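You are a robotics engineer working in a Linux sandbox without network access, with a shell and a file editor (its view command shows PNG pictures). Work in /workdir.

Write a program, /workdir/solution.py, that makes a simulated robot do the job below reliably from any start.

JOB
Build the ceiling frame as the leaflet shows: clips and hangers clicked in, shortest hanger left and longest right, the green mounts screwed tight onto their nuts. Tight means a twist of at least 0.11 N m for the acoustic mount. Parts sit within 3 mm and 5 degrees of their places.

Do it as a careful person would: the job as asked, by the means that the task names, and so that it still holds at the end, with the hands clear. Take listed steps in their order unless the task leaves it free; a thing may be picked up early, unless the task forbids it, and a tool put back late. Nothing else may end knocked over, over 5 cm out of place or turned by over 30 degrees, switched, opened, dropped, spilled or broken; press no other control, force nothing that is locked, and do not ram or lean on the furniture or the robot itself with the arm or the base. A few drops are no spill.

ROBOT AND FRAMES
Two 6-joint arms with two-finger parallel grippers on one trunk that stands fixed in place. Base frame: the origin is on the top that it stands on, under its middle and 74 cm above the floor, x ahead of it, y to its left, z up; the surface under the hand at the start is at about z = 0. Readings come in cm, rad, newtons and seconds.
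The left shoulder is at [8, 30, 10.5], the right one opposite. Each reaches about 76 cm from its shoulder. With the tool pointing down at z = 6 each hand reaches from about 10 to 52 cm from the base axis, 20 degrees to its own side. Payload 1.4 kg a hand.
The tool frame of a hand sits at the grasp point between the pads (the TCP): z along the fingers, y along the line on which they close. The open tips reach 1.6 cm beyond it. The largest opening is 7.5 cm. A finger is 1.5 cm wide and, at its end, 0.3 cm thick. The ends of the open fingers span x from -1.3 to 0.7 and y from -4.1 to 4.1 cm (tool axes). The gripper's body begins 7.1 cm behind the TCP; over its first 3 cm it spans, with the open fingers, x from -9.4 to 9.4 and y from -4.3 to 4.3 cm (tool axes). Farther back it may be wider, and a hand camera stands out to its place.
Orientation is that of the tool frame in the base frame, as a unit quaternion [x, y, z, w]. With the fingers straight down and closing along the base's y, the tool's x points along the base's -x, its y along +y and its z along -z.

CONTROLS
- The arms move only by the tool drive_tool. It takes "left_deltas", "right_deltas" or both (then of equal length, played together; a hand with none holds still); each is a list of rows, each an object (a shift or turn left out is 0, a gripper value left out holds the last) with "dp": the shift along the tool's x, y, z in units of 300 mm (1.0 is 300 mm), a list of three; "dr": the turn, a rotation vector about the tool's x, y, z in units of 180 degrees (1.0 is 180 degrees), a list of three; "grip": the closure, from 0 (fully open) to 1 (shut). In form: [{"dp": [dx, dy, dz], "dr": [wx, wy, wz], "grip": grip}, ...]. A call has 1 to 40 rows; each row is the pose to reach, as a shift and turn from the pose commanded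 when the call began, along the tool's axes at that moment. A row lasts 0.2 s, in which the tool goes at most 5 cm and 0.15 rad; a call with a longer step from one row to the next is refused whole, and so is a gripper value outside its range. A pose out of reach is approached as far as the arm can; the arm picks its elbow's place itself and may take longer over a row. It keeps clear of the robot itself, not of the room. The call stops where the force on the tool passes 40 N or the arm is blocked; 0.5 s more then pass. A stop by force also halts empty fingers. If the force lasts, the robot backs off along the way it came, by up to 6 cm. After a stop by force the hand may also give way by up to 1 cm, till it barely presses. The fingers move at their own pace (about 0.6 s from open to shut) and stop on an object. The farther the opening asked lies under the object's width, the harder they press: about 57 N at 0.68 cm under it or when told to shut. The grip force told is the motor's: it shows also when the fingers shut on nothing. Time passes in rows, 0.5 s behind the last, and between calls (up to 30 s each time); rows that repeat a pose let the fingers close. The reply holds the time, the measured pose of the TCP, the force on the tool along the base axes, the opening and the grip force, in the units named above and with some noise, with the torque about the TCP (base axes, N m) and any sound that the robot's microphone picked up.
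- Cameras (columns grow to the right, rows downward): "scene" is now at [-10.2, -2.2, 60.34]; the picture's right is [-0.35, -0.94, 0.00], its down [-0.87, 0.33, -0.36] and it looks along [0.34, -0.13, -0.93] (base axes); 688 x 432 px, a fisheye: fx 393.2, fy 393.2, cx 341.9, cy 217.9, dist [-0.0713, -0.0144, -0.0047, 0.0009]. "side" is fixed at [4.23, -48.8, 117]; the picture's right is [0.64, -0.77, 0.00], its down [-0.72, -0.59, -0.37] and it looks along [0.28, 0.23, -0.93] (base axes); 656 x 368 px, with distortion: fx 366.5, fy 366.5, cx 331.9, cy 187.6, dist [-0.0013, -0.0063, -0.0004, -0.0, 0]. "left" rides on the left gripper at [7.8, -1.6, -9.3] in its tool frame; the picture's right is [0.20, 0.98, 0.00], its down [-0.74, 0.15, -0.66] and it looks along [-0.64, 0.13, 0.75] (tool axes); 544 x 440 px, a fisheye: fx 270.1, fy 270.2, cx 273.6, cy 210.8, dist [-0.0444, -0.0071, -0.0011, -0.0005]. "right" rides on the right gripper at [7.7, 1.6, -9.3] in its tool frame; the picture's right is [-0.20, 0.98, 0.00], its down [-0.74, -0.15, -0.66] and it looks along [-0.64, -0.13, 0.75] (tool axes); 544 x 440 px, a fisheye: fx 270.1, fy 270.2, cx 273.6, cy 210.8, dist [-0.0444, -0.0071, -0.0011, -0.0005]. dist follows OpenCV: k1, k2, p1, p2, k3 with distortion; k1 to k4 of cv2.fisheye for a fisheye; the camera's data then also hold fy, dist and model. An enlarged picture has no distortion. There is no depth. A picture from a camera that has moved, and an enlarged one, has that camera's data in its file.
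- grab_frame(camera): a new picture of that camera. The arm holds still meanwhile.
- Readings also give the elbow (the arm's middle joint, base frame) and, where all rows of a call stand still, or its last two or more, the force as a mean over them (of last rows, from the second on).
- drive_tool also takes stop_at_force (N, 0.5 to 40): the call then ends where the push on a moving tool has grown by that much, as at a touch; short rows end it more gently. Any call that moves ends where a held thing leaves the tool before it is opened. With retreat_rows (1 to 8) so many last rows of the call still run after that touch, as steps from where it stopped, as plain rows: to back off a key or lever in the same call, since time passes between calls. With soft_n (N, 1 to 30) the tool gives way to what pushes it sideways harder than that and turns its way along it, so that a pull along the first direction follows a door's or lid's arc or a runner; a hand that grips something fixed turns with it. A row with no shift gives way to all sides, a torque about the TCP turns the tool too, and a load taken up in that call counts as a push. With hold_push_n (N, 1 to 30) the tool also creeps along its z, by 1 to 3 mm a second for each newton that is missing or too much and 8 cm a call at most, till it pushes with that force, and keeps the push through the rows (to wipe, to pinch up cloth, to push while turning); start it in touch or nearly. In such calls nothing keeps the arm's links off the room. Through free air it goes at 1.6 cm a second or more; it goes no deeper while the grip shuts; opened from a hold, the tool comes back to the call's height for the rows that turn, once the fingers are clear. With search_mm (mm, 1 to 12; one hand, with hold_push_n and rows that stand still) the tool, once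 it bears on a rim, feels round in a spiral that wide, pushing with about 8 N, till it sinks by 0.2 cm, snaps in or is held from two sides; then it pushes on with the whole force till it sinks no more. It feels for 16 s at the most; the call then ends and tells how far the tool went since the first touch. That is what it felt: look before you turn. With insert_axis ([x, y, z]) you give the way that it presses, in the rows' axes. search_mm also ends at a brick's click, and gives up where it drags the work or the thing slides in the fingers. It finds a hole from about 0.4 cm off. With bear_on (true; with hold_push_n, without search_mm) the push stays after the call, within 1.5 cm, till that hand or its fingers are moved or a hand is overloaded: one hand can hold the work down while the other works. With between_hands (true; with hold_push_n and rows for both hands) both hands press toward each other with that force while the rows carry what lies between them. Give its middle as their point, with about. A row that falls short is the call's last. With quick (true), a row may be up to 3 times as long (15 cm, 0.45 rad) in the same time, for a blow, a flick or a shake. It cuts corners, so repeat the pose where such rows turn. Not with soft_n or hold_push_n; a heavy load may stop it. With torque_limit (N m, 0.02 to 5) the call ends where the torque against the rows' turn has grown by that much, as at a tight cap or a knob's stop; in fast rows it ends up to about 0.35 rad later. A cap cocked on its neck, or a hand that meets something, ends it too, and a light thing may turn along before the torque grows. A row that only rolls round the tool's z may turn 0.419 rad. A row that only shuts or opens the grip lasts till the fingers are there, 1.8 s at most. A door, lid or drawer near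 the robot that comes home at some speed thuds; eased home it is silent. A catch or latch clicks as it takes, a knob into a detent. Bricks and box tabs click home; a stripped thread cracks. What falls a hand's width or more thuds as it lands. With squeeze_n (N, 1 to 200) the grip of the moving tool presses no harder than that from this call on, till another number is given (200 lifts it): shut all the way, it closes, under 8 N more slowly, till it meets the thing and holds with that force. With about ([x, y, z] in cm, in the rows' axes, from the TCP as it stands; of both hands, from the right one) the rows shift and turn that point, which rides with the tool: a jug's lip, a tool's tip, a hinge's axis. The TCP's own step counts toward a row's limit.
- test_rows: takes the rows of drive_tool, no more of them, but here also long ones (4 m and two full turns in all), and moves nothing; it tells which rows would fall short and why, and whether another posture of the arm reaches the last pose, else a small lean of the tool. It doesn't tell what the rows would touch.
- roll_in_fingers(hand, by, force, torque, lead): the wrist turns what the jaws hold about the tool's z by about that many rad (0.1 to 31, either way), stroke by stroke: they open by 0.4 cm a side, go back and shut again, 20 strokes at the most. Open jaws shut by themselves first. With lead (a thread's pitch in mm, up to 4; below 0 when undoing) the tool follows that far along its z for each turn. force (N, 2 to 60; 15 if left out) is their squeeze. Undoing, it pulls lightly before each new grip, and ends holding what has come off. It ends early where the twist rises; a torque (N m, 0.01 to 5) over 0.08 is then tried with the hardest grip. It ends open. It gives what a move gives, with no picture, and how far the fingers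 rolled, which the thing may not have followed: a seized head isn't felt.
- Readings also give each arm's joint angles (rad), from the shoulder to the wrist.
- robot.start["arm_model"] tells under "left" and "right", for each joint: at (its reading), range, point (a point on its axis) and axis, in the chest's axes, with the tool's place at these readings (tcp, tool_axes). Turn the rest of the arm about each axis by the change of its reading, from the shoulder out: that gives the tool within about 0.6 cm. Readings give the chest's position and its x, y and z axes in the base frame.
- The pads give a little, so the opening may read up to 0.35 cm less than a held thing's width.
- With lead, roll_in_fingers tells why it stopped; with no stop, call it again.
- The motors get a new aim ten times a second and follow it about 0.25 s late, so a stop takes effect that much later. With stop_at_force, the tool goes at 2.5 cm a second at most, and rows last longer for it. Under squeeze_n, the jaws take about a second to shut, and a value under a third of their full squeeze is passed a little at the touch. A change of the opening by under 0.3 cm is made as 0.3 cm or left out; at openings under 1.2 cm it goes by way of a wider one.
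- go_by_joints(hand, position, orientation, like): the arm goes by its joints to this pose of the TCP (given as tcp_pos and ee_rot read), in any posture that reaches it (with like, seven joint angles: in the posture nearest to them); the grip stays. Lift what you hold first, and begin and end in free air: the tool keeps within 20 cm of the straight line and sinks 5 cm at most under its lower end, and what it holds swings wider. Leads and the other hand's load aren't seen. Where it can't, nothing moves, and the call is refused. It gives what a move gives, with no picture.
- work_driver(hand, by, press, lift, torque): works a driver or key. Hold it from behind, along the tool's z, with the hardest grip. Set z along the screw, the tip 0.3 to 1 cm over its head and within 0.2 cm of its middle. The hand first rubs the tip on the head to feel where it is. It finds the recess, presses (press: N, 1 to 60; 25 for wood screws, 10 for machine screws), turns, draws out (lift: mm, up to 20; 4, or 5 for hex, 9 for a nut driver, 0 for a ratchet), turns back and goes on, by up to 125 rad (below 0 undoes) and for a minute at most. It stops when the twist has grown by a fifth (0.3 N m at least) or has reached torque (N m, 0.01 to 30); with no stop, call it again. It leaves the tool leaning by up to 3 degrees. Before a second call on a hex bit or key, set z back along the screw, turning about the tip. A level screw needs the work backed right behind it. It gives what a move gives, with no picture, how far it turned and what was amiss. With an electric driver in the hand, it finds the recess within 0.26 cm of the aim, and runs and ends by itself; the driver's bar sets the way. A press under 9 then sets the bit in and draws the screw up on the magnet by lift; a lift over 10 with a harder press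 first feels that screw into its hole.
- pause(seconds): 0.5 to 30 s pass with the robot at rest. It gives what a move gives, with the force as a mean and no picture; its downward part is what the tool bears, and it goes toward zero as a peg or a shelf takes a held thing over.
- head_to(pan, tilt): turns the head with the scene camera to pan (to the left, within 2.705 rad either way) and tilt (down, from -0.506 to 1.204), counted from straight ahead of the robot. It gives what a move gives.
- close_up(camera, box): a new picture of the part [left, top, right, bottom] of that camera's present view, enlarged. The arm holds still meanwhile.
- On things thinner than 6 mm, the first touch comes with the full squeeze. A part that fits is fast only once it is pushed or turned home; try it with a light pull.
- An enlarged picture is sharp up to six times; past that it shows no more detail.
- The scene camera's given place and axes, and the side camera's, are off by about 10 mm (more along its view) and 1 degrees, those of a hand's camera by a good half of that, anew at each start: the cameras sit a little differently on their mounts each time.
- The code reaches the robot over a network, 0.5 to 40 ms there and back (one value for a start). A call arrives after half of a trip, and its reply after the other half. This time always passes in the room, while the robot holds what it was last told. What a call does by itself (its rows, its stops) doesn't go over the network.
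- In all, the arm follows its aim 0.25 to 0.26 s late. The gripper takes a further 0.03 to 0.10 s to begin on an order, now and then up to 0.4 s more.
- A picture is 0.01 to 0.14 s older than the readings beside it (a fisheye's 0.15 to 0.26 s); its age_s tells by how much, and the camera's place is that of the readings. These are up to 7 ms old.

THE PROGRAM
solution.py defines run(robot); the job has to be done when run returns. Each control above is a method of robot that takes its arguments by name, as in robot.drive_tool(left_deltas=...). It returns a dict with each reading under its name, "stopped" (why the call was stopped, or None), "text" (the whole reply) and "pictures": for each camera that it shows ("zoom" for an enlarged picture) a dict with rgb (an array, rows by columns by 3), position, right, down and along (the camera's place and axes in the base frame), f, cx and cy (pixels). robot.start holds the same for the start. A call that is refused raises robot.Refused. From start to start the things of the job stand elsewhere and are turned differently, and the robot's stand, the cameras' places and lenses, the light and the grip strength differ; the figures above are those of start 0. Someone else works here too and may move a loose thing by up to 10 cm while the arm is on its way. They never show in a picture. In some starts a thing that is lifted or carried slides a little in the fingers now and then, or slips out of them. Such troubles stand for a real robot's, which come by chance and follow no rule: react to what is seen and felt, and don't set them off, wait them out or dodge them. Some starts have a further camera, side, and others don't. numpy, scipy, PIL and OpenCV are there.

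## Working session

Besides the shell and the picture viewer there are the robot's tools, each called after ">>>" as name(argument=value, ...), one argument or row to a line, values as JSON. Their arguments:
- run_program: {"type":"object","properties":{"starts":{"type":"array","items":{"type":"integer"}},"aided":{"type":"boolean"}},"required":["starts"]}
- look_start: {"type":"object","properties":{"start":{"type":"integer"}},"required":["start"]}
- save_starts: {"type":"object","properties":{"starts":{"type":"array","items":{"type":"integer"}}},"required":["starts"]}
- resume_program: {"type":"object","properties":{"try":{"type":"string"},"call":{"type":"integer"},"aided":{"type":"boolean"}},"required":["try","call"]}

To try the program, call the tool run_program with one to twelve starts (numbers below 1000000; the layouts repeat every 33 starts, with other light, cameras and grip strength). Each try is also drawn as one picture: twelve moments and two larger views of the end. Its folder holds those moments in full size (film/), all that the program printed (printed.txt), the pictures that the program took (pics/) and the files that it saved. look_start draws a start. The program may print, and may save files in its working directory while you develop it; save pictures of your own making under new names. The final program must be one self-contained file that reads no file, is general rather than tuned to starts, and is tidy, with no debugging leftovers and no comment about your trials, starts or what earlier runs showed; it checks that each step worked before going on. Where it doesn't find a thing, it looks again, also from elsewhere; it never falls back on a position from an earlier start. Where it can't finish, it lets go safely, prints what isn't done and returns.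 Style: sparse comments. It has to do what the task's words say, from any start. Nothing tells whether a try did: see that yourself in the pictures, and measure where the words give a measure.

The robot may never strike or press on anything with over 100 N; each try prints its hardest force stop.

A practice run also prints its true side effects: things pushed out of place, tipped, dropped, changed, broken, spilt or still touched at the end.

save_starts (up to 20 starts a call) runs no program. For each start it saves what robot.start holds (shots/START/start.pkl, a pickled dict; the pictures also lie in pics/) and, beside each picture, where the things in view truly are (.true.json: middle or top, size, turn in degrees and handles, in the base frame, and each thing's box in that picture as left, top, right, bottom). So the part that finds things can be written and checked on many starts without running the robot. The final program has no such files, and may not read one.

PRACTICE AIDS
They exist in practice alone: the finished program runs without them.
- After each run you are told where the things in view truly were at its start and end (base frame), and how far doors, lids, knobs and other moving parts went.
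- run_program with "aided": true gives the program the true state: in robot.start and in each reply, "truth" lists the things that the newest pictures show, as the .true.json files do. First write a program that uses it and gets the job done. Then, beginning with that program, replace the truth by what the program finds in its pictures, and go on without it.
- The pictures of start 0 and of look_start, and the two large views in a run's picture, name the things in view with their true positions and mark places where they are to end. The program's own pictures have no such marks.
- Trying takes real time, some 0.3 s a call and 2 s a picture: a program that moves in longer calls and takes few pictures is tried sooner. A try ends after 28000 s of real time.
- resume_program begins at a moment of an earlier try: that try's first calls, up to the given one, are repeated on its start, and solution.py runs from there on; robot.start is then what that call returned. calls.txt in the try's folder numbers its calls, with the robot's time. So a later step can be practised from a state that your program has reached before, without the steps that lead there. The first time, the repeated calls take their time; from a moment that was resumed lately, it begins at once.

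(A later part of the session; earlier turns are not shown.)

View /workdir/out/m.png

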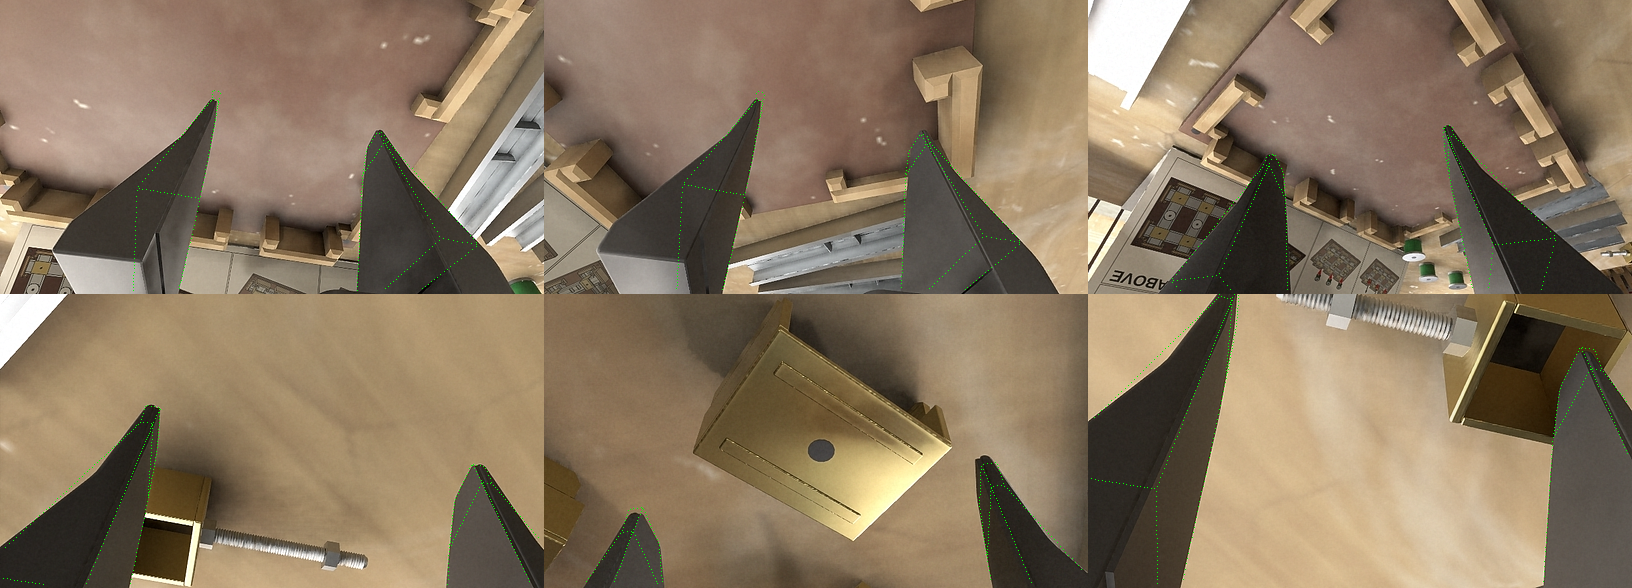

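```bash
cd /workdir; ls; ls dev exp out src runs; wc -l dev/*.py exp/*.py; cat dev/geo0.py
```

```text
dev
exp
out
pics
runs
shots
solution.py
src
start0
dev:
cad_board.py
cad_board2.py
cad_f.py
cad_f2.py
cad_parts.py
cal1.py
cal2.py
cal3.py
geo0.py
mont.py
u.py

exp:
base0.py
ik.py

out:
b.pkl
b2.pkl
boards.pkl
cal.pkl
m.png
m2.png

runs:
003_start1
004_start1
005_start1
006_start1
007_start0
007_start1
007_start7
008_start7

src:
   28 dev/cad_board.py
   18 dev/cad_board2.py
   30 dev/cad_f.py
   21 dev/cad_f2.py
   49 dev/cad_parts.py
   17 dev/cal1.py
   33 dev/cal2.py
   23 dev/cal3.py
  218 dev/geo0.py
   17 dev/mont.py
   26 dev/u.py
   30 exp/base0.py
   19 exp/ik.py
  529 total
import numpy as np, cv2
from scipy.spatial.transform import Rotation as Rot
def pose(p=(0,0,0),R=None):
    T=np.eye(4); T[:3,3]=p
    if R is not None: T[:3,:3]=R
    return T
def rot(axis,deg): return Rot.from_euler(axis,deg,degrees=True).as_matrix()
def inv(T): return pose(-T[:3,:3].T@T[:3,3],T[:3,:3].T)
def apply(T,P): return np.asarray(P)@T[:3,:3].T+T[:3,3]
def twist(x): return pose(x[:3],Rot.from_rotvec(x[3:]).as_matrix())
def untwist(T): return np.r_[T[:3,3],Rot.from_matrix(T[:3,:3]).as_rotvec()]
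def rectangle(x0,x1,y0,y1,z,i=0):
    x0,x1=sorted((x0,x1)); y0,y1=sorted((y0,y1))
    return [(x0+i,y0+i,z),(x1-i,y0+i,z),(x1-i,y1-i,z),(x0+i,y1-i,z)]
def box(x0,x1,y0,y1,z0,z1): return np.array([rectangle(x0,x1,y0,y1,z0),rectangle(x0,x1,y0,y1,z1)])
def circle(r,z,n=32,x=0,y=0,ph=0):
    a=np.arange(n)*2*np.pi/n+ph
    return np.stack([x+r*np.cos(a),y+r*np.sin(a),np.full(n,z)],1)
def cyl(r,z0,z1,n=32,x=0,y=0,ph=0): return np.array([circle(r,z0,n,x,y,ph),circle(r,z1,n,x,y,ph)])
class Shape:
    def __init__(s,solids):
        A,B,N1,N2,own,planes,smooth=[],[],[],[],[],[],[]
        for k,S in enumerate(solids):
            S=np.asarray(S,float); m,n,_=S.shape; mid=S.mean((0,1)); Sn=np.roll(S,-1,1)
            side=np.cross(Sn[1:]-S[:-1],S[1:]-Sn[:-1])
            caps=np.array([np.cross(S[i]-S[i].mean(0),Sn[i]-S[i].mean(0)).sum(0) for i in (0,-1)])
            nor=np.vstack([side.reshape(-1,3),caps]); at=np.vstack([S[:-1].reshape(-1,3),S[0,0],S[-1,0]])
            nor/=np.linalg.norm(nor,axis=1,keepdims=True)
            nor*=np.sign(((at-mid)*nor).sum(1))[:,None]
            planes.append(np.c_[nor,(nor*at).sum(1)])
            side=nor[:-2].reshape(m-1,n,3)
            band=np.concatenate([np.tile(nor[-2],(1,n,1)),side,np.tile(nor[-1],(1,n,1))])
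            A+=[S.reshape(-1,3),S[:-1].reshape(-1,3)]; B+=[Sn.reshape(-1,3),S[1:].reshape(-1,3)]
            N1+=[band[:-1].reshape(-1,3),side.reshape(-1,3)]; N2+=[band[1:].reshape(-1,3),np.roll(side,1,1).reshape(-1,3)]
            own+=[k]*(m*n+(m-1)*n)
        s.A,s.B,s.N1,s.N2=map(np.vstack,(A,B,N1,N2)); s.own=np.array(own); s.planes=planes
        s.smooth=(s.N1*s.N2).sum(1)>0.93
        s.solids=solids
    def hides(s,eye,P,eps=0.03):
        D=P-eye; L=np.linalg.norm(D,axis=1); hid=np.zeros(len(P),bool)
        for pl in s.planes:
            a=D@pl[:,:3].T; b=pl[:,3]-pl[:,:3]@eye-0.004
            with np.errstate(divide='ignore',invalid='ignore'): t=b/a
            t0=np.where(a<0,t,0).max(1); t1=np.where(a>=0,t,1e9).min(1)
            hid|=(t0<t1)&(t0<1-eps/L)
        return hid
    def samples(s,C,f,px=6):
        """edge index and parameter; C = camera in the shape's frame"""
        eye=C[:3,3]; v=eye-(s.A+s.B)/2; d=np.linalg.norm(v,axis=1); v=v/d[:,None]
        c1,c2=(s.N1*v).sum(1),(s.N2*v).sum(1)
        use=np.where(s.smooth,c1*c2<0,np.maximum(c1,c2)>0.05)
        ln=np.linalg.norm(np.cross(s.B-s.A,v),axis=1)*f/d
        n=np.where(use&(ln>2),np.clip(ln/px,1,60),0).astype(int)
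        e=np.repeat(np.arange(len(n)),n); t=(np.arange(len(e))-np.repeat(np.cumsum(n)-n,n)+0.5)/n[e]
        return e,t,(c1*c2<0)[e]
    def at(s,e,t): return s.A[e]+t[:,None]*(s.B[e]-s.A[e])
class View:
    def __init__(s,p):
        s.rgb=p['rgb']; s.f=p['f']; s.c=np.array([p['cx'],p['cy']])
        U,_,V=np.linalg.svd(np.stack([p['right'],p['down'],p['along']],1))
        s.T=pose(p['position'],U@V)
        s.log=cv2.GaussianBlur(np.log(s.rgb.astype('f4')+25),(0,0),0.8)
    def px(s,Q): return Q[...,:2]/np.maximum(Q[...,2:],0.1)*s.f+s.c
    def peaks(s,uv,n,R,K=4):
        o=np.arange(-R-1,R+2,dtype='f4'); tg=n[:,::-1]*[1,-1]
        pr=0
        for k in (-2,0,2):
            g=((uv+k*tg)[:,None]+o[None,:,None]*n[:,None]).astype('f4')
            pr=pr+cv2.remap(s.log,g[...,0],g[...,1],cv2.INTER_LINEAR,borderMode=cv2.BORDER_REPLICATE)/3
        g=np.linalg.norm(pr[:,2:]-pr[:,:-2],axis=2)
        a,b,c=g[:,:-2],g[:,1:-1],g[:,2:]
        st=np.where((b>=a)&(b>c),b,0); off=o[2:-2]+0.5*(a-c)/np.minimum(a-2*b+c,-1e-6)
        i=np.argsort(-st,1)[:,:K]
        return np.take_along_axis(off,i,1),np.take_along_axis(st,i,1)
def visible(view,shape,T,px=6,mask=None):
    C=inv(T); e,t,sil=shape.samples(C,view.f,px); P=shape.at(e,t); Q=apply(T,P); uv=view.px(Q)
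    h,w=view.rgb.shape[:2]
    k=(Q[:,2]>1)&(uv[:,0]>3)&(uv[:,0]<w-4)&(uv[:,1]>3)&(uv[:,1]<h-4)
    if mask is not None: k[k]=~mask[uv[k,1].astype(int),uv[k,0].astype(int)]
    k[k]=~shape.hides(C[:3,3],P[k])
    e,t,P,uv=e[k],t[k],P[k],uv[k]
    d=view.px(apply(T,P+1e-3*(shape.B[e]-shape.A[e])))-uv; d/=np.linalg.norm(d,axis=1,keepdims=True)
    return e,t,P,uv,d[:,::-1]*[1,-1]
def assign(off,st,cur,sig):
    w=(st/(st+0.08))**2*np.exp(-0.5*((off-cur[:,None])/sig)**2)
    W=w.sum(1); return (w*off).sum(1)/(W+1e-9),W/(W+0.15)*np.minimum(W*2,1)
def fit(view,shape,T,R=20,mask=None,rounds=3):
    for r in range(rounds):
        e,t,P,uv,n=visible(view,shape,T,mask=mask)
        off,st=view.peaks(uv,n,R,K=6)
        for sig in np.geomspace(R/2,max(R/8,0.8),8):
            Q=apply(T,P); cur=((view.px(Q)-uv)*n).sum(1); tg,w=assign(off,st,cur,sig)
            g=np.c_[n,-(n*Q[:,:2]).sum(1)/Q[:,2]]*(view.f/Q[:,2:]); c=Q.mean(0)
            J=np.c_[g,np.cross(Q-c,g)]
            x=np.linalg.solve((J.T*w)@J+1e-3*np.eye(6),(J.T*w)@(tg-cur))
            T=pose(c)@twist(x)@pose(-c)@T
        R=max(4,R//2)
    return T,w.mean()
def draw(view,shape,T,mask=None,im=None,sc=1,col=(0,255,0),px=4):
    if im is None: im=cv2.resize(view.rgb,None,fx=sc,fy=sc,interpolation=cv2.INTER_CUBIC)
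    e,t,P,uv,n=visible(view,shape,T,px,mask)
    for u in (uv+.5)*sc-.5: im[int(round(u[1])),int(round(u[0]))]=col; im[int(round(u[1])),int(round(u[0]))+(sc>1)]=col
    return im
def cadfit(make,par,free,views,Ts,masks,iters=4,R=6,prior=1e-2):
    par=dict(par); Ts=list(Ts)
    for it in range(iters):
        sh=make(par); ds=[make({**par,k:par[k]+1e-3}) for k in free]; nf=len(free)
        data=[]
        for v,T,m in zip(views,Ts,masks):
            e,t,P,uv,n=visible(v,sh,T,mask=m); off,st=v.peaks(uv,n,R,6)
            data.append((P,np.stack([(d.at(e,t)-P)/1e-3 for d in ds],2),uv,n,off,st))
        dp=np.zeros(nf)
        for sig in np.geomspace(R/2,0.7,8):
            N=nf+6*len(views); H=np.eye(N)*prior; b=np.zeros(N); cs=[]; sc=[]
            for i,(v,(P,D,uv,n,off,st)) in enumerate(zip(views,data)):
                Q=apply(Ts[i],P+D@dp); cur=((v.px(Q)-uv)*n).sum(1); tg,w=assign(off,st,cur,sig)
                g=np.c_[n,-(n*Q[:,:2]).sum(1)/Q[:,2]]*(v.f/Q[:,2:]); c=Q.mean(0); cs.append(c)
                J=np.c_[np.einsum('ni,nij->nj',g@Ts[i][:3,:3],D),g,np.cross(Q-c,g)]
                ix=np.r_[:nf,nf+6*i:nf+6*i+6]
                H[np.ix_(ix,ix)]+=(J.T*w)@J; b[ix]+=(J.T*w)@(tg-cur); sc.append((w.mean(),np.sqrt((w*(tg-cur)**2).sum()/w.sum())))
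            x=np.linalg.solve(H,b); dp+=x[:nf]
            for i in range(len(views)): Ts[i]=pose(cs[i])@twist(x[nf+6*i:nf+6*i+6])@pose(-cs[i])@Ts[i]
        for k,d in zip(free,dp): par[k]+=d
    return par,Ts,np.round(sc,2)
def edge_field(view,mask=None,thr=0.05):
    gx=cv2.Sobel(view.log,cv2.CV_32F,1,0)/4; gy=cv2.Sobel(view.log,cv2.CV_32F,0,1)/4
    a,b,c=(gx*gx).sum(2),(gy*gy).sum(2),(gx*gy).sum(2)
    th=0.5*np.arctan2(2*c,a-b); m=np.sqrt(0.5*(a+b+np.hypot(a-b,2*c)))
    E=cv2.Canny((m*np.cos(th)*1000).astype('i2'),(m*np.sin(th)*1000).astype('i2'),thr*1000,thr*1800,L2gradient=True)>0
    if mask is not None: E&=~mask
    D=[]
    for k in range(12):
        sel=E&(np.abs((th-k*np.pi/12+np.pi/2)%np.pi-np.pi/2)<np.radians(14))
        D.append(cv2.distanceTransform((~sel).astype('u1'),cv2.DIST_L2,3))
    return np.array(D)
def search(view,shape,T,cov,mask=None,n=3000,keep=4,seed=0):
    """cov: 6x6 of twist in camera frame"""
    rng=np.random.default_rng(seed); D=edge_field(view,mask); h,w=D.shape[1:]
    e,t,P,uv,nn=visible(view,shape,T,mask=None)
    i=rng.permutation(len(P))[:250]; Q=apply(T,P[i]); bins=np.round(np.arctan2(nn[i,1],nn[i,0])/np.pi*12).astype(int)%12
    L=np.linalg.cholesky(cov)
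    def score(X,tau):
        x=X@L.T; Rm=Rot.from_rotvec(x[:,3:]).as_matrix()
        u=np.round(view.px(np.einsum('kij,nj->kni',Rm,Q)+x[:,None,:3])).astype(int)
        ins=(u[...,0]>=0)&(u[...,0]<w)&(u[...,1]>=0)&(u[...,1]<h); U,V=np.clip(u[...,0],0,w-1),np.clip(u[...,1],0,h-1)
        if mask is not None: ins&=~mask[V,U]
        s=np.where(ins,np.exp(-D[bins,V,U]/tau),0.3)
        return s.mean(1)-0.002*(X*X).sum(1)
    X=rng.normal(size=(n,6))
    for tau,sg,k in ((8,.4,100),(6,.25,60),(4,.15,40),(3,.08,30),(2,.04,20)):
        X=X[np.argsort(-score(X,tau))[:k]]
        X=np.vstack([X,np.repeat(X,n//2//k,0)+rng.normal(size=(n//2//k*k,6))*sg])
    X=X[np.argsort(-score(X,2))[:1]]
    return twist(X[0]@L.T)@T
def finger_mask(view):
    g=cv2.GaussianBlur(view.rgb,(0,0),1.5).astype('f4'); m=(g.max(2)-g.min(2)<0.2*g.max(2)+3)
    return cv2.dilate(cv2.morphologyEx(m.astype('u1'),cv2.MORPH_OPEN,np.ones((5,5))),np.ones((7,7)))>0
def edgels(view,thr=0.05):
    gx=cv2.Sobel(view.log,cv2.CV_32F,1,0)/4; gy=cv2.Sobel(view.log,cv2.CV_32F,0,1)/4
    a,b,c=(gx*gx).sum(2),(gy*gy).sum(2),(gx*gy).sum(2)
    th=0.5*np.arctan2(2*c,a-b); m=np.sqrt(0.5*(a+b+np.hypot(a-b,2*c)))
    E=cv2.Canny((m*np.cos(th)*1000).astype('i2'),(m*np.sin(th)*1000).astype('i2'),thr*1000,thr*1800,L2gradient=True)>0
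    v,u=np.nonzero(E); return np.c_[u,v].astype(float),th[v,u]
def on_plane(view,T,uv,z):
    d=np.c_[(uv-view.c)/view.f,np.ones(len(uv))]@T[:3,:3].T
    return T[:2,3]+d[:,:2]*((z-T[2,3])/np.minimum(d[:,2],-1e-3))[:,None]
def outline(pts,z,step=0.5,closed=True):
    pts=np.array(pts,float)[:,:2]; out=[]
    for a,b in list(zip(pts,np.roll(pts,-1,0)))[:None if closed else -1]:
        n=max(1,int(np.linalg.norm(b-a)/step))
        out+=[(*(a+(b-a)*(i+.5)/n),z,np.arctan2(*(b-a)[::-1])) for i in range(n)]
    return out
def scan(view,T,template,yaws,area,res=0.25,tau=0.3):
    template=np.array(template); pad=np.hypot(template[:,0],template[:,1]).max()+1
    o=np.array(area[::2])-pad; n=((np.array(area[1::2])-area[::2])/res).astype(int); m=int(pad/res); N=n+2*m+2
    uv,th=edgels(view); maps={}
    for z in set(template[:,2]):
        p=on_plane(view,T,uv,z); d=on_plane(view,T,uv+np.c_[-np.sin(th),np.cos(th)],z)-p
        a=np.arctan2(d[:,1],d[:,0]); ij=np.round((p-o)/res).astype(int); ins=((ij>=0)&(ij<N)).all(1)
        M=[]
        for k in range(12):
            sel=ins&(np.abs((a-k*np.pi/12+np.pi/2)%np.pi-np.pi/2)<np.radians(14))
            E=np.ones(N,'u1'); E[ij[sel,0],ij[sel,1]]=0
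            M.append(np.exp(-(cv2.distanceTransform(E,cv2.DIST_L2,3).clip(0,99)*res/tau)**2/2))
        M=np.array(M); maps[z]=M-0.5*np.roll(M,6,0)*M
    best=np.zeros(n,'f4'); arg=np.zeros(n,'f4')
    for yaw in yaws:
        R=rot('z',yaw)[:2,:2]; ij=np.round(template[:,:2]@R.T/res+pad/res).astype(int)
        b=np.round((template[:,3]+np.radians(yaw))/np.pi*12).astype(int)%12; acc=np.zeros(n,'f4')
        for (i,j),k,z in zip(ij,b,template[:,2]): acc+=maps[z][k,i:i+n[0],j:j+n[1]]
        up=acc>best; best[up]=acc[up]; arg[up]=yaw
    best/=len(template); i,j=np.nonzero((best>=cv2.dilate(best,np.ones((9,9))))&(best>0.2)); k=np.argsort(-best[i,j])
    return [(float(best[a,b]),area[0]+a*res,area[2]+b*res,float(arg[a,b])) for a,b in zip(i[k],j[k])]
BP=dict(t=1.2,ch=.3,ci=.3,bx=13.5,by=17,w=1.34,g=2.41,pw=1.3,s=10.5,e2=11.56,pl=1.26,h2=2.9,a=7.2,e1=15.06,h1=1.1,sr=.37,sx=12.3,sy=15.8)
def board(p=BP):
    t=p['t']
    def blk(x0,x1,y0,y1,h): return np.array([rectangle(x0,x1,y0,y1,t),rectangle(x0,x1,y0,y1,t+h-p['ch']),rectangle(x0,x1,y0,y1,t+h,p['ci'])])
    S=[box(-p['bx'],p['bx'],-p['by'],p['by'],0,t)]
    w=p['w']; g=p['g']; pw=p['pw']
    for s in (1,-1):
        for y in (-p['s'],0,p['s']):
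            e=p['e2']
            S+=[blk(s*e,s*(e+w),y-g-pw,y+g+pw,p['h2']),blk(s*e,s*(e-p['pl']),y+g,y+g+pw,p['h2']),blk(s*e,s*(e-p['pl']),y-g,y-g-pw,p['h2'])]
        for x in (-p['a'],p['a']):
            e=p['e1']
            S+=[blk(x-g-pw,x+g+pw,s*e,s*(e+w),p['h1']),blk(x+g,x+g+pw,s*e,s*(e-p['pl']),p['h1']),blk(x-g,x-g-pw,s*e,s*(e-p['pl']),p['h1'])]
        for q in (1,-1): S.append(cyl(p['sr'],t,t+0.02,16,s*p['sx'],q*p['sy']))
    return Shape(S)
def find_board(v):
    sh=board(); tpl=outline(rectangle(-13.5,13.5,-17,17,0),1.2,1.5)
    for S in sh.solids:
        if len(S)==3: tpl+=outline(S[1],round(S[1,0,2],2),1.2)
    c=scan(v,v.T,tpl,np.arange(-20,21,2),(20,55,-45,45),0.4,0.4); best=None
    for s0,x,y,a in c[:2]:
        for seed in range(2):
            T=search(v,sh,inv(v.T)@pose([x,y,0],rot('z',a)),np.diag([.5,.5,1,.004,.004,.015])**2,seed=seed); T,s=fit(v,sh,T,R=6)
            if best is None or s>best[1]: best=(T,s,s0)
    return best
```

```bash
cd /workdir; cat exp/base0.py exp/ik.py; cat dev/u.py dev/mont.py; cat dev/cad_parts.py
```

```text
import numpy as np, cv2, time, pickle
from scipy.spatial.transform import Rotation as Rot
DOWN=np.diag([-1.,1,-1])
def Rz(a): return Rot.from_euler('z',a,degrees=True).as_matrix()
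def Ry(a): return Rot.from_euler('y',a,degrees=True).as_matrix()
def Rx(a): return Rot.from_euler('x',a,degrees=True).as_matrix()
class B:
    def __init__(s,robot):
        s.r=robot; s.last=robot.start; s.log=[]; s.n=0
    def call(s,name,**k):
        t=time.time()
        r=getattr(s.r,name)(**k); s.n+=1
        if 'left_tcp_pos' in r: s.last=r
        s.log.append((name,k,{a:b for a,b in r.items() if a!='pictures'},{c:{a:b for a,b in p.items() if a!='rgb'} for c,p in r['pictures'].items()}))
        return r
    def pose(s,h):
        return np.array(s.last[h+'_tcp_pos']),Rot.from_quat(s.last[h+'_ee_rot']).as_matrix()
    def move(s,h,p,R=None,grip=None,step=4.0,hold=1,**k):
        p0,R0=s.pose(h)
        if R is None: R=R0
        d=R0.T@(np.array(p,float)-p0); w=Rot.from_matrix(R0.T@R).as_rotvec()
        n=int(max(1,np.ceil(np.linalg.norm(d)/step),np.ceil(np.linalg.norm(w)/0.13)))
        rows=[{'dp':list(d*i/n/30),'dr':list(w*i/n/np.pi)} for i in list(range(1,n+1))+[n]*hold]
        if grip is not None:
            for r in rows: r['grip']=grip
        r=s.call('drive_tool',**{h+'_deltas':rows},**k)
        p1,R1=s.pose(h)
        print(s.n,'move',h,np.round(p,2),'err',np.round(p1-p,2),np.round(Rot.from_matrix(R1@R.T).as_rotvec(degrees=True),2),r['stopped'],r[h+'_wrist_force'],list(r['pictures']))
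        return r
    def save(s): pickle.dump(s.log,open('log.pkl','wb'))
def ik(h,p,R):
    """returns joint angles (left convention) or None"""
    base=np.array([6,30 if h=='left' else -30,10.5])
    W=np.array(p,float)-R@np.array([4.39,0,16.62])-base
    az=np.arctan2(W[1],W[0]); c,s=np.cos(az),np.sin(az)
    Rl=np.array([[c,s,0],[-s,c,0],[0,0,1]])@R
    z=Rl[:,2]; lean=np.arcsin(z[1]); pitch=np.arctan2(z[0],z[2])%(2*np.pi)
    r=np.hypot(W[0],W[1])-2-7.41*np.sin(pitch); hgt=W[2]-7.41*np.cos(pitch)
    d=np.hypot(r,hgt); L1,L2=26.4,25.22
    if d>L1+L2: return None
    bend=np.arccos(np.clip((d*d-L1*L1-L2*L2)/(2*L1*L2),-1,1))
    j2=np.arctan2(r,hgt)-np.arctan2(L2*np.sin(bend),L1+L2*np.cos(bend))
    j4=bend+0.2403; j5=pitch-j2-j4
    x0=np.array([np.cos(pitch),0,-np.sin(pitch)]); y0=np.cross(z,x0)
    roll=np.arctan2(Rl[:,0]@y0,Rl[:,0]@x0)
    return np.array([az,j2,j4,j5,lean,roll])
def ok(h,p,R,m=0.03):
    q=ik(h,p,R)
    return q is not None and abs(q[3])<1.536-m and abs(q[5])<2.059-m and 0.4<q[2]<3.0 and abs(q[0])<2.5
import json,cv2,numpy as np,glob,pickle
from scipy.spatial.transform import Rotation as Rot
def load(f):
    f=f.replace('.png','').replace('.json','')
    p=json.load(open(f+'.json')); p={k:(np.array(v) if isinstance(v,list) else v) for k,v in p.items()}
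    p['rgb']=cv2.imread(f+'.png')[...,::-1].copy(); return p
def rect(p,z,x0,x1,y0,y1,s):
    X,Y=np.meshgrid(np.arange(x1,x0,-1/s),np.arange(y1,y0,-1/s),indexing='ij')
    P=np.stack([X,Y,np.full_like(X,z)],-1)-p['position']
    d=P@p['along']; u=p['cx']+p['f']*(P@p['right'])/d; v=p['cy']+p['f']*(P@p['down'])/d
    return cv2.remap(p['rgb'],u.astype('f4'),v.astype('f4'),cv2.INTER_CUBIC)
def save(f,im): cv2.imwrite(f,np.ascontiguousarray(im[...,::-1]))
def grid(im,step=50,off=(0,0),sc=1):
    im=im.copy()
    for x in range(0,int(im.shape[1]/sc)+off[0]+1,step):
        xx=int((x-off[0])*sc)
        if xx>=0: cv2.line(im,(xx,0),(xx,8),(255,255,0),1); cv2.putText(im,str(x),(xx+2,20),0,.4,(255,255,0),1)
    for y in range(0,int(im.shape[0]/sc)+off[1]+1,step):
        yy=int((y-off[1])*sc)
        if yy>=0: cv2.line(im,(0,yy),(8,yy),(255,255,0),1); cv2.putText(im,str(y),(10,yy+4),0,.4,(255,255,0),1)
    return im
def pin(p,f=None,size=None):
    h,w=p['rgb'].shape[:2]; K=np.array([[p['f'],0,p['cx']],[0,p['fy'],p['cy']],[0,0,1]]); f=f or p['f']; size=size or (w+200,h+200)
    K2=np.array([[f,0,size[0]/2],[0,f,size[1]/2],[0,0,1]])
    m1,m2=cv2.fisheye.initUndistortRectifyMap(K,np.array(p['dist']),np.eye(3),K2,size,cv2.CV_32FC1)
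    return {**p,'rgb':cv2.remap(p['rgb'],m1,m2,cv2.INTER_CUBIC,borderMode=cv2.BORDER_REPLICATE),'f':f,'cx':K2[0,2],'cy':K2[1,2]}
import sys,cv2,numpy as np
def mont(files,cols,out,scale=1.0,label=True):
    ims=[]
    for f in files:
        im=cv2.imread(f) if isinstance(f,str) else f
        if im is None: im=np.zeros((100,100,3),np.uint8)
        if scale!=1: im=cv2.resize(im,None,fx=scale,fy=scale,interpolation=cv2.INTER_AREA if scale<1 else cv2.INTER_CUBIC)
        if label and isinstance(f,str): cv2.putText(im,f[-32:],(3,14),0,0.45,(0,255,255),1)
        ims.append(im)
    h=max(i.shape[0] for i in ims);w=max(i.shape[1] for i in ims)
    rows=(len(ims)+cols-1)//cols
    M=np.zeros((rows*h,cols*w,3),np.uint8)
    for k,i in enumerate(ims):
        M[k//cols*h:k//cols*h+i.shape[0],k%cols*w:k%cols*w+i.shape[1]]=i
    cv2.imwrite(out,M)
if __name__=='__main__':
    mont(sys.argv[4:],int(sys.argv[2]),sys.argv[1],float(sys.argv[3]))
import sys,time; sys.path.insert(0,'dev')
from u import *; from geo0 import *; from mont import mont
np.set_printoptions(precision=2,suppress=True)
def clip(p):
    H=p['H']; a=2.7; b=p['b']; t=p['t']
    S=[box(-a,a,-b,b,H-p['tt'],H),cyl(p['r'],H,H+.02,16)]
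    for s in (1,-1):
        S.append(box(s*(a-t),s*a,-b,b,p['zs'],H-p['tt']))
        S.append(np.array([rectangle(s*(a-t+p['cx']),s*(a-p['cx2']),-p['b3'],p['b3'],0),rectangle(s*(a-t),s*a,-p['b2'],p['b2'],p['zc']),rectangle(s*(a-t),s*a,-p['b2'],p['b2'],p['zs'])]))
    return Shape(S)
def hanger(p):
    L=p['L'];a=p['a'];b=1.7;H=p['H'];t=p['t']
    return Shape([np.array([rectangle(-a,a,-b,b,0,p['ci']),rectangle(-a,a,-b,b,p['tb'])]),box(-a,a,b-t,b,p['tb'],H-p['tt']),box(-a,a,t-b,-b,p['tb'],H-p['tt']),box(-a,a,-b,b,H-p['tt'],H),
      cyl(p['rn'],H,H+p['hn'],6,ph=p['ph']),cyl(p['rn'],L-p['tip']-p['hn'],L-p['tip'],6,ph=p['ph']),np.array([circle(p['r'],H,24),circle(p['r'],L-p['ct'],24),circle(p['rt'],L,24)])])
def mount(p):
    return Shape([cyl(p['r0'],0,p['t0']),cyl(p['r1'],p['t0'],p['H']-p['t1']),cyl(1.9,p['H']-p['t1'],p['H']),cyl(p['r'],p['H'],p['H']+.02,20)])
def chan(p):
    L=p['L']/2;t=p['t'];H=p['H'];w=2.35
    S=[box(-L,L,-w,w,0,t)]
    for s in (1,-1):
        S+=[box(-L,L,s*(w-t),s*w,t,H-t),box(-L,L,s*p['li'],s*w,H-t,H)]
        if p['L']<25: S.append(np.array([rectangle(s*p['x0'],s*p['x1'],-p['tw'],p['tw'],t),rectangle(s*p['x0'],s*p['x1'],-p['tw'],p['tw'],p['h0']),rectangle(s*p['x2'],s*p['x1'],-p['tw'],p['tw'],p['h1'])]))
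    return Shape(S)
def dark(v):
    g=cv2.GaussianBlur(v.rgb,(0,0),1.5).astype('f4'); m=(g.max(2)-g.min(2)<0.2*g.max(2)+3)&(g.max(2)<100)
    n,l,st,_=cv2.connectedComponentsWithStats(m.astype('u1')); return cv2.dilate(np.isin(l,[i for i in range(1,n) if st[i,4]>4000]).astype('u1'),np.ones((7,7)))>0
def go(make,par,free,items,out,cov=(1,1,1,.05,.05,.05)):
    views=[];Ts=[];ms=[]
    for f,W in items:
        v=View(load(f)); m=dark(v); best=None; sh=make(par)
        for seed in range(6):
            T=search(v,sh,inv(v.T)@W,np.diag(cov)**2,m,seed=seed); T,s=fit(v,sh,T,R=10,mask=m)
            if best is None or s>best[1]: best=(T,s)
        views.append(v);Ts.append(best[0]);ms.append(m)
    par,Ts,sc=cadfit(make,par,free,views,Ts,ms,iters=5,R=10,prior=20); print({k:round(float(x),3) for k,x in par.items()})
    for v,T,s in zip(views,Ts,sc): W=v.T@T; print(s,W[:3,3],Rot.from_matrix(W[:3,:3]).as_euler('xyz',degrees=True))
    return [draw(v,make(par),T,m,px=2)[...,::-1].copy() for v,T,m in zip(views,Ts,ms)]
A='runs/005_start1/pics/%s_zoom';B='runs/006_start1/pics/%s_zoom'
if __name__=='__main__':
    ims=[]
    W=pose([36.3,-28.9,1.0],rot('z',-138)); p=dict(H=3.1,b=2.1,t=.27,tt=.27,r=.3,zs=1.1,b2=1.7,b3=1.3,zc=.5,cx=.05,cx2=.05)
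    ims+=go(clip,p,list(p),[(A%'026',W),(A%'028',W),(B%'077',W)],'')
    W=pose([25,62,1.1],rot('z',-46)@rot('y',90))@pose([0,0,-3.75]); p=dict(L=7.5,a=1.3,H=3,t=.2,ci=.25,tb=.3,tt=.3,rn=.577,hn=.5,ph=0.01,tip=1,r=.3,ct=.15,rt=.2)
    ims+=go(hanger,p,list(p),[(A%'023',W),(B%'053',W),(B%'057',W),(B%'061',W)],'')
    p=dict(r0=1.6,t0=.25,r1=1.45,t1=.25,H=2.9,r=.35)
    ims+=go(mount,p,list(p),[(B%'048',pose([49.8,34.4,0]))],'')
    p=dict(L=23,t=.08,H=1.8,li=1.75,x0=1.35,x1=1.65,x2=1.6,h0=.4,h1=.7,tw=1.2)
    ims+=go(chan,p,list(p)[1:],[(A%'017',pose([33,44.5,0])),(B%'045',pose([33.6,36.3,0],rot('z',10))),(A%'006',pose([33.6,36.3,0],rot('z',10)))],'')
    mont(ims,4,'out/m.png')
```

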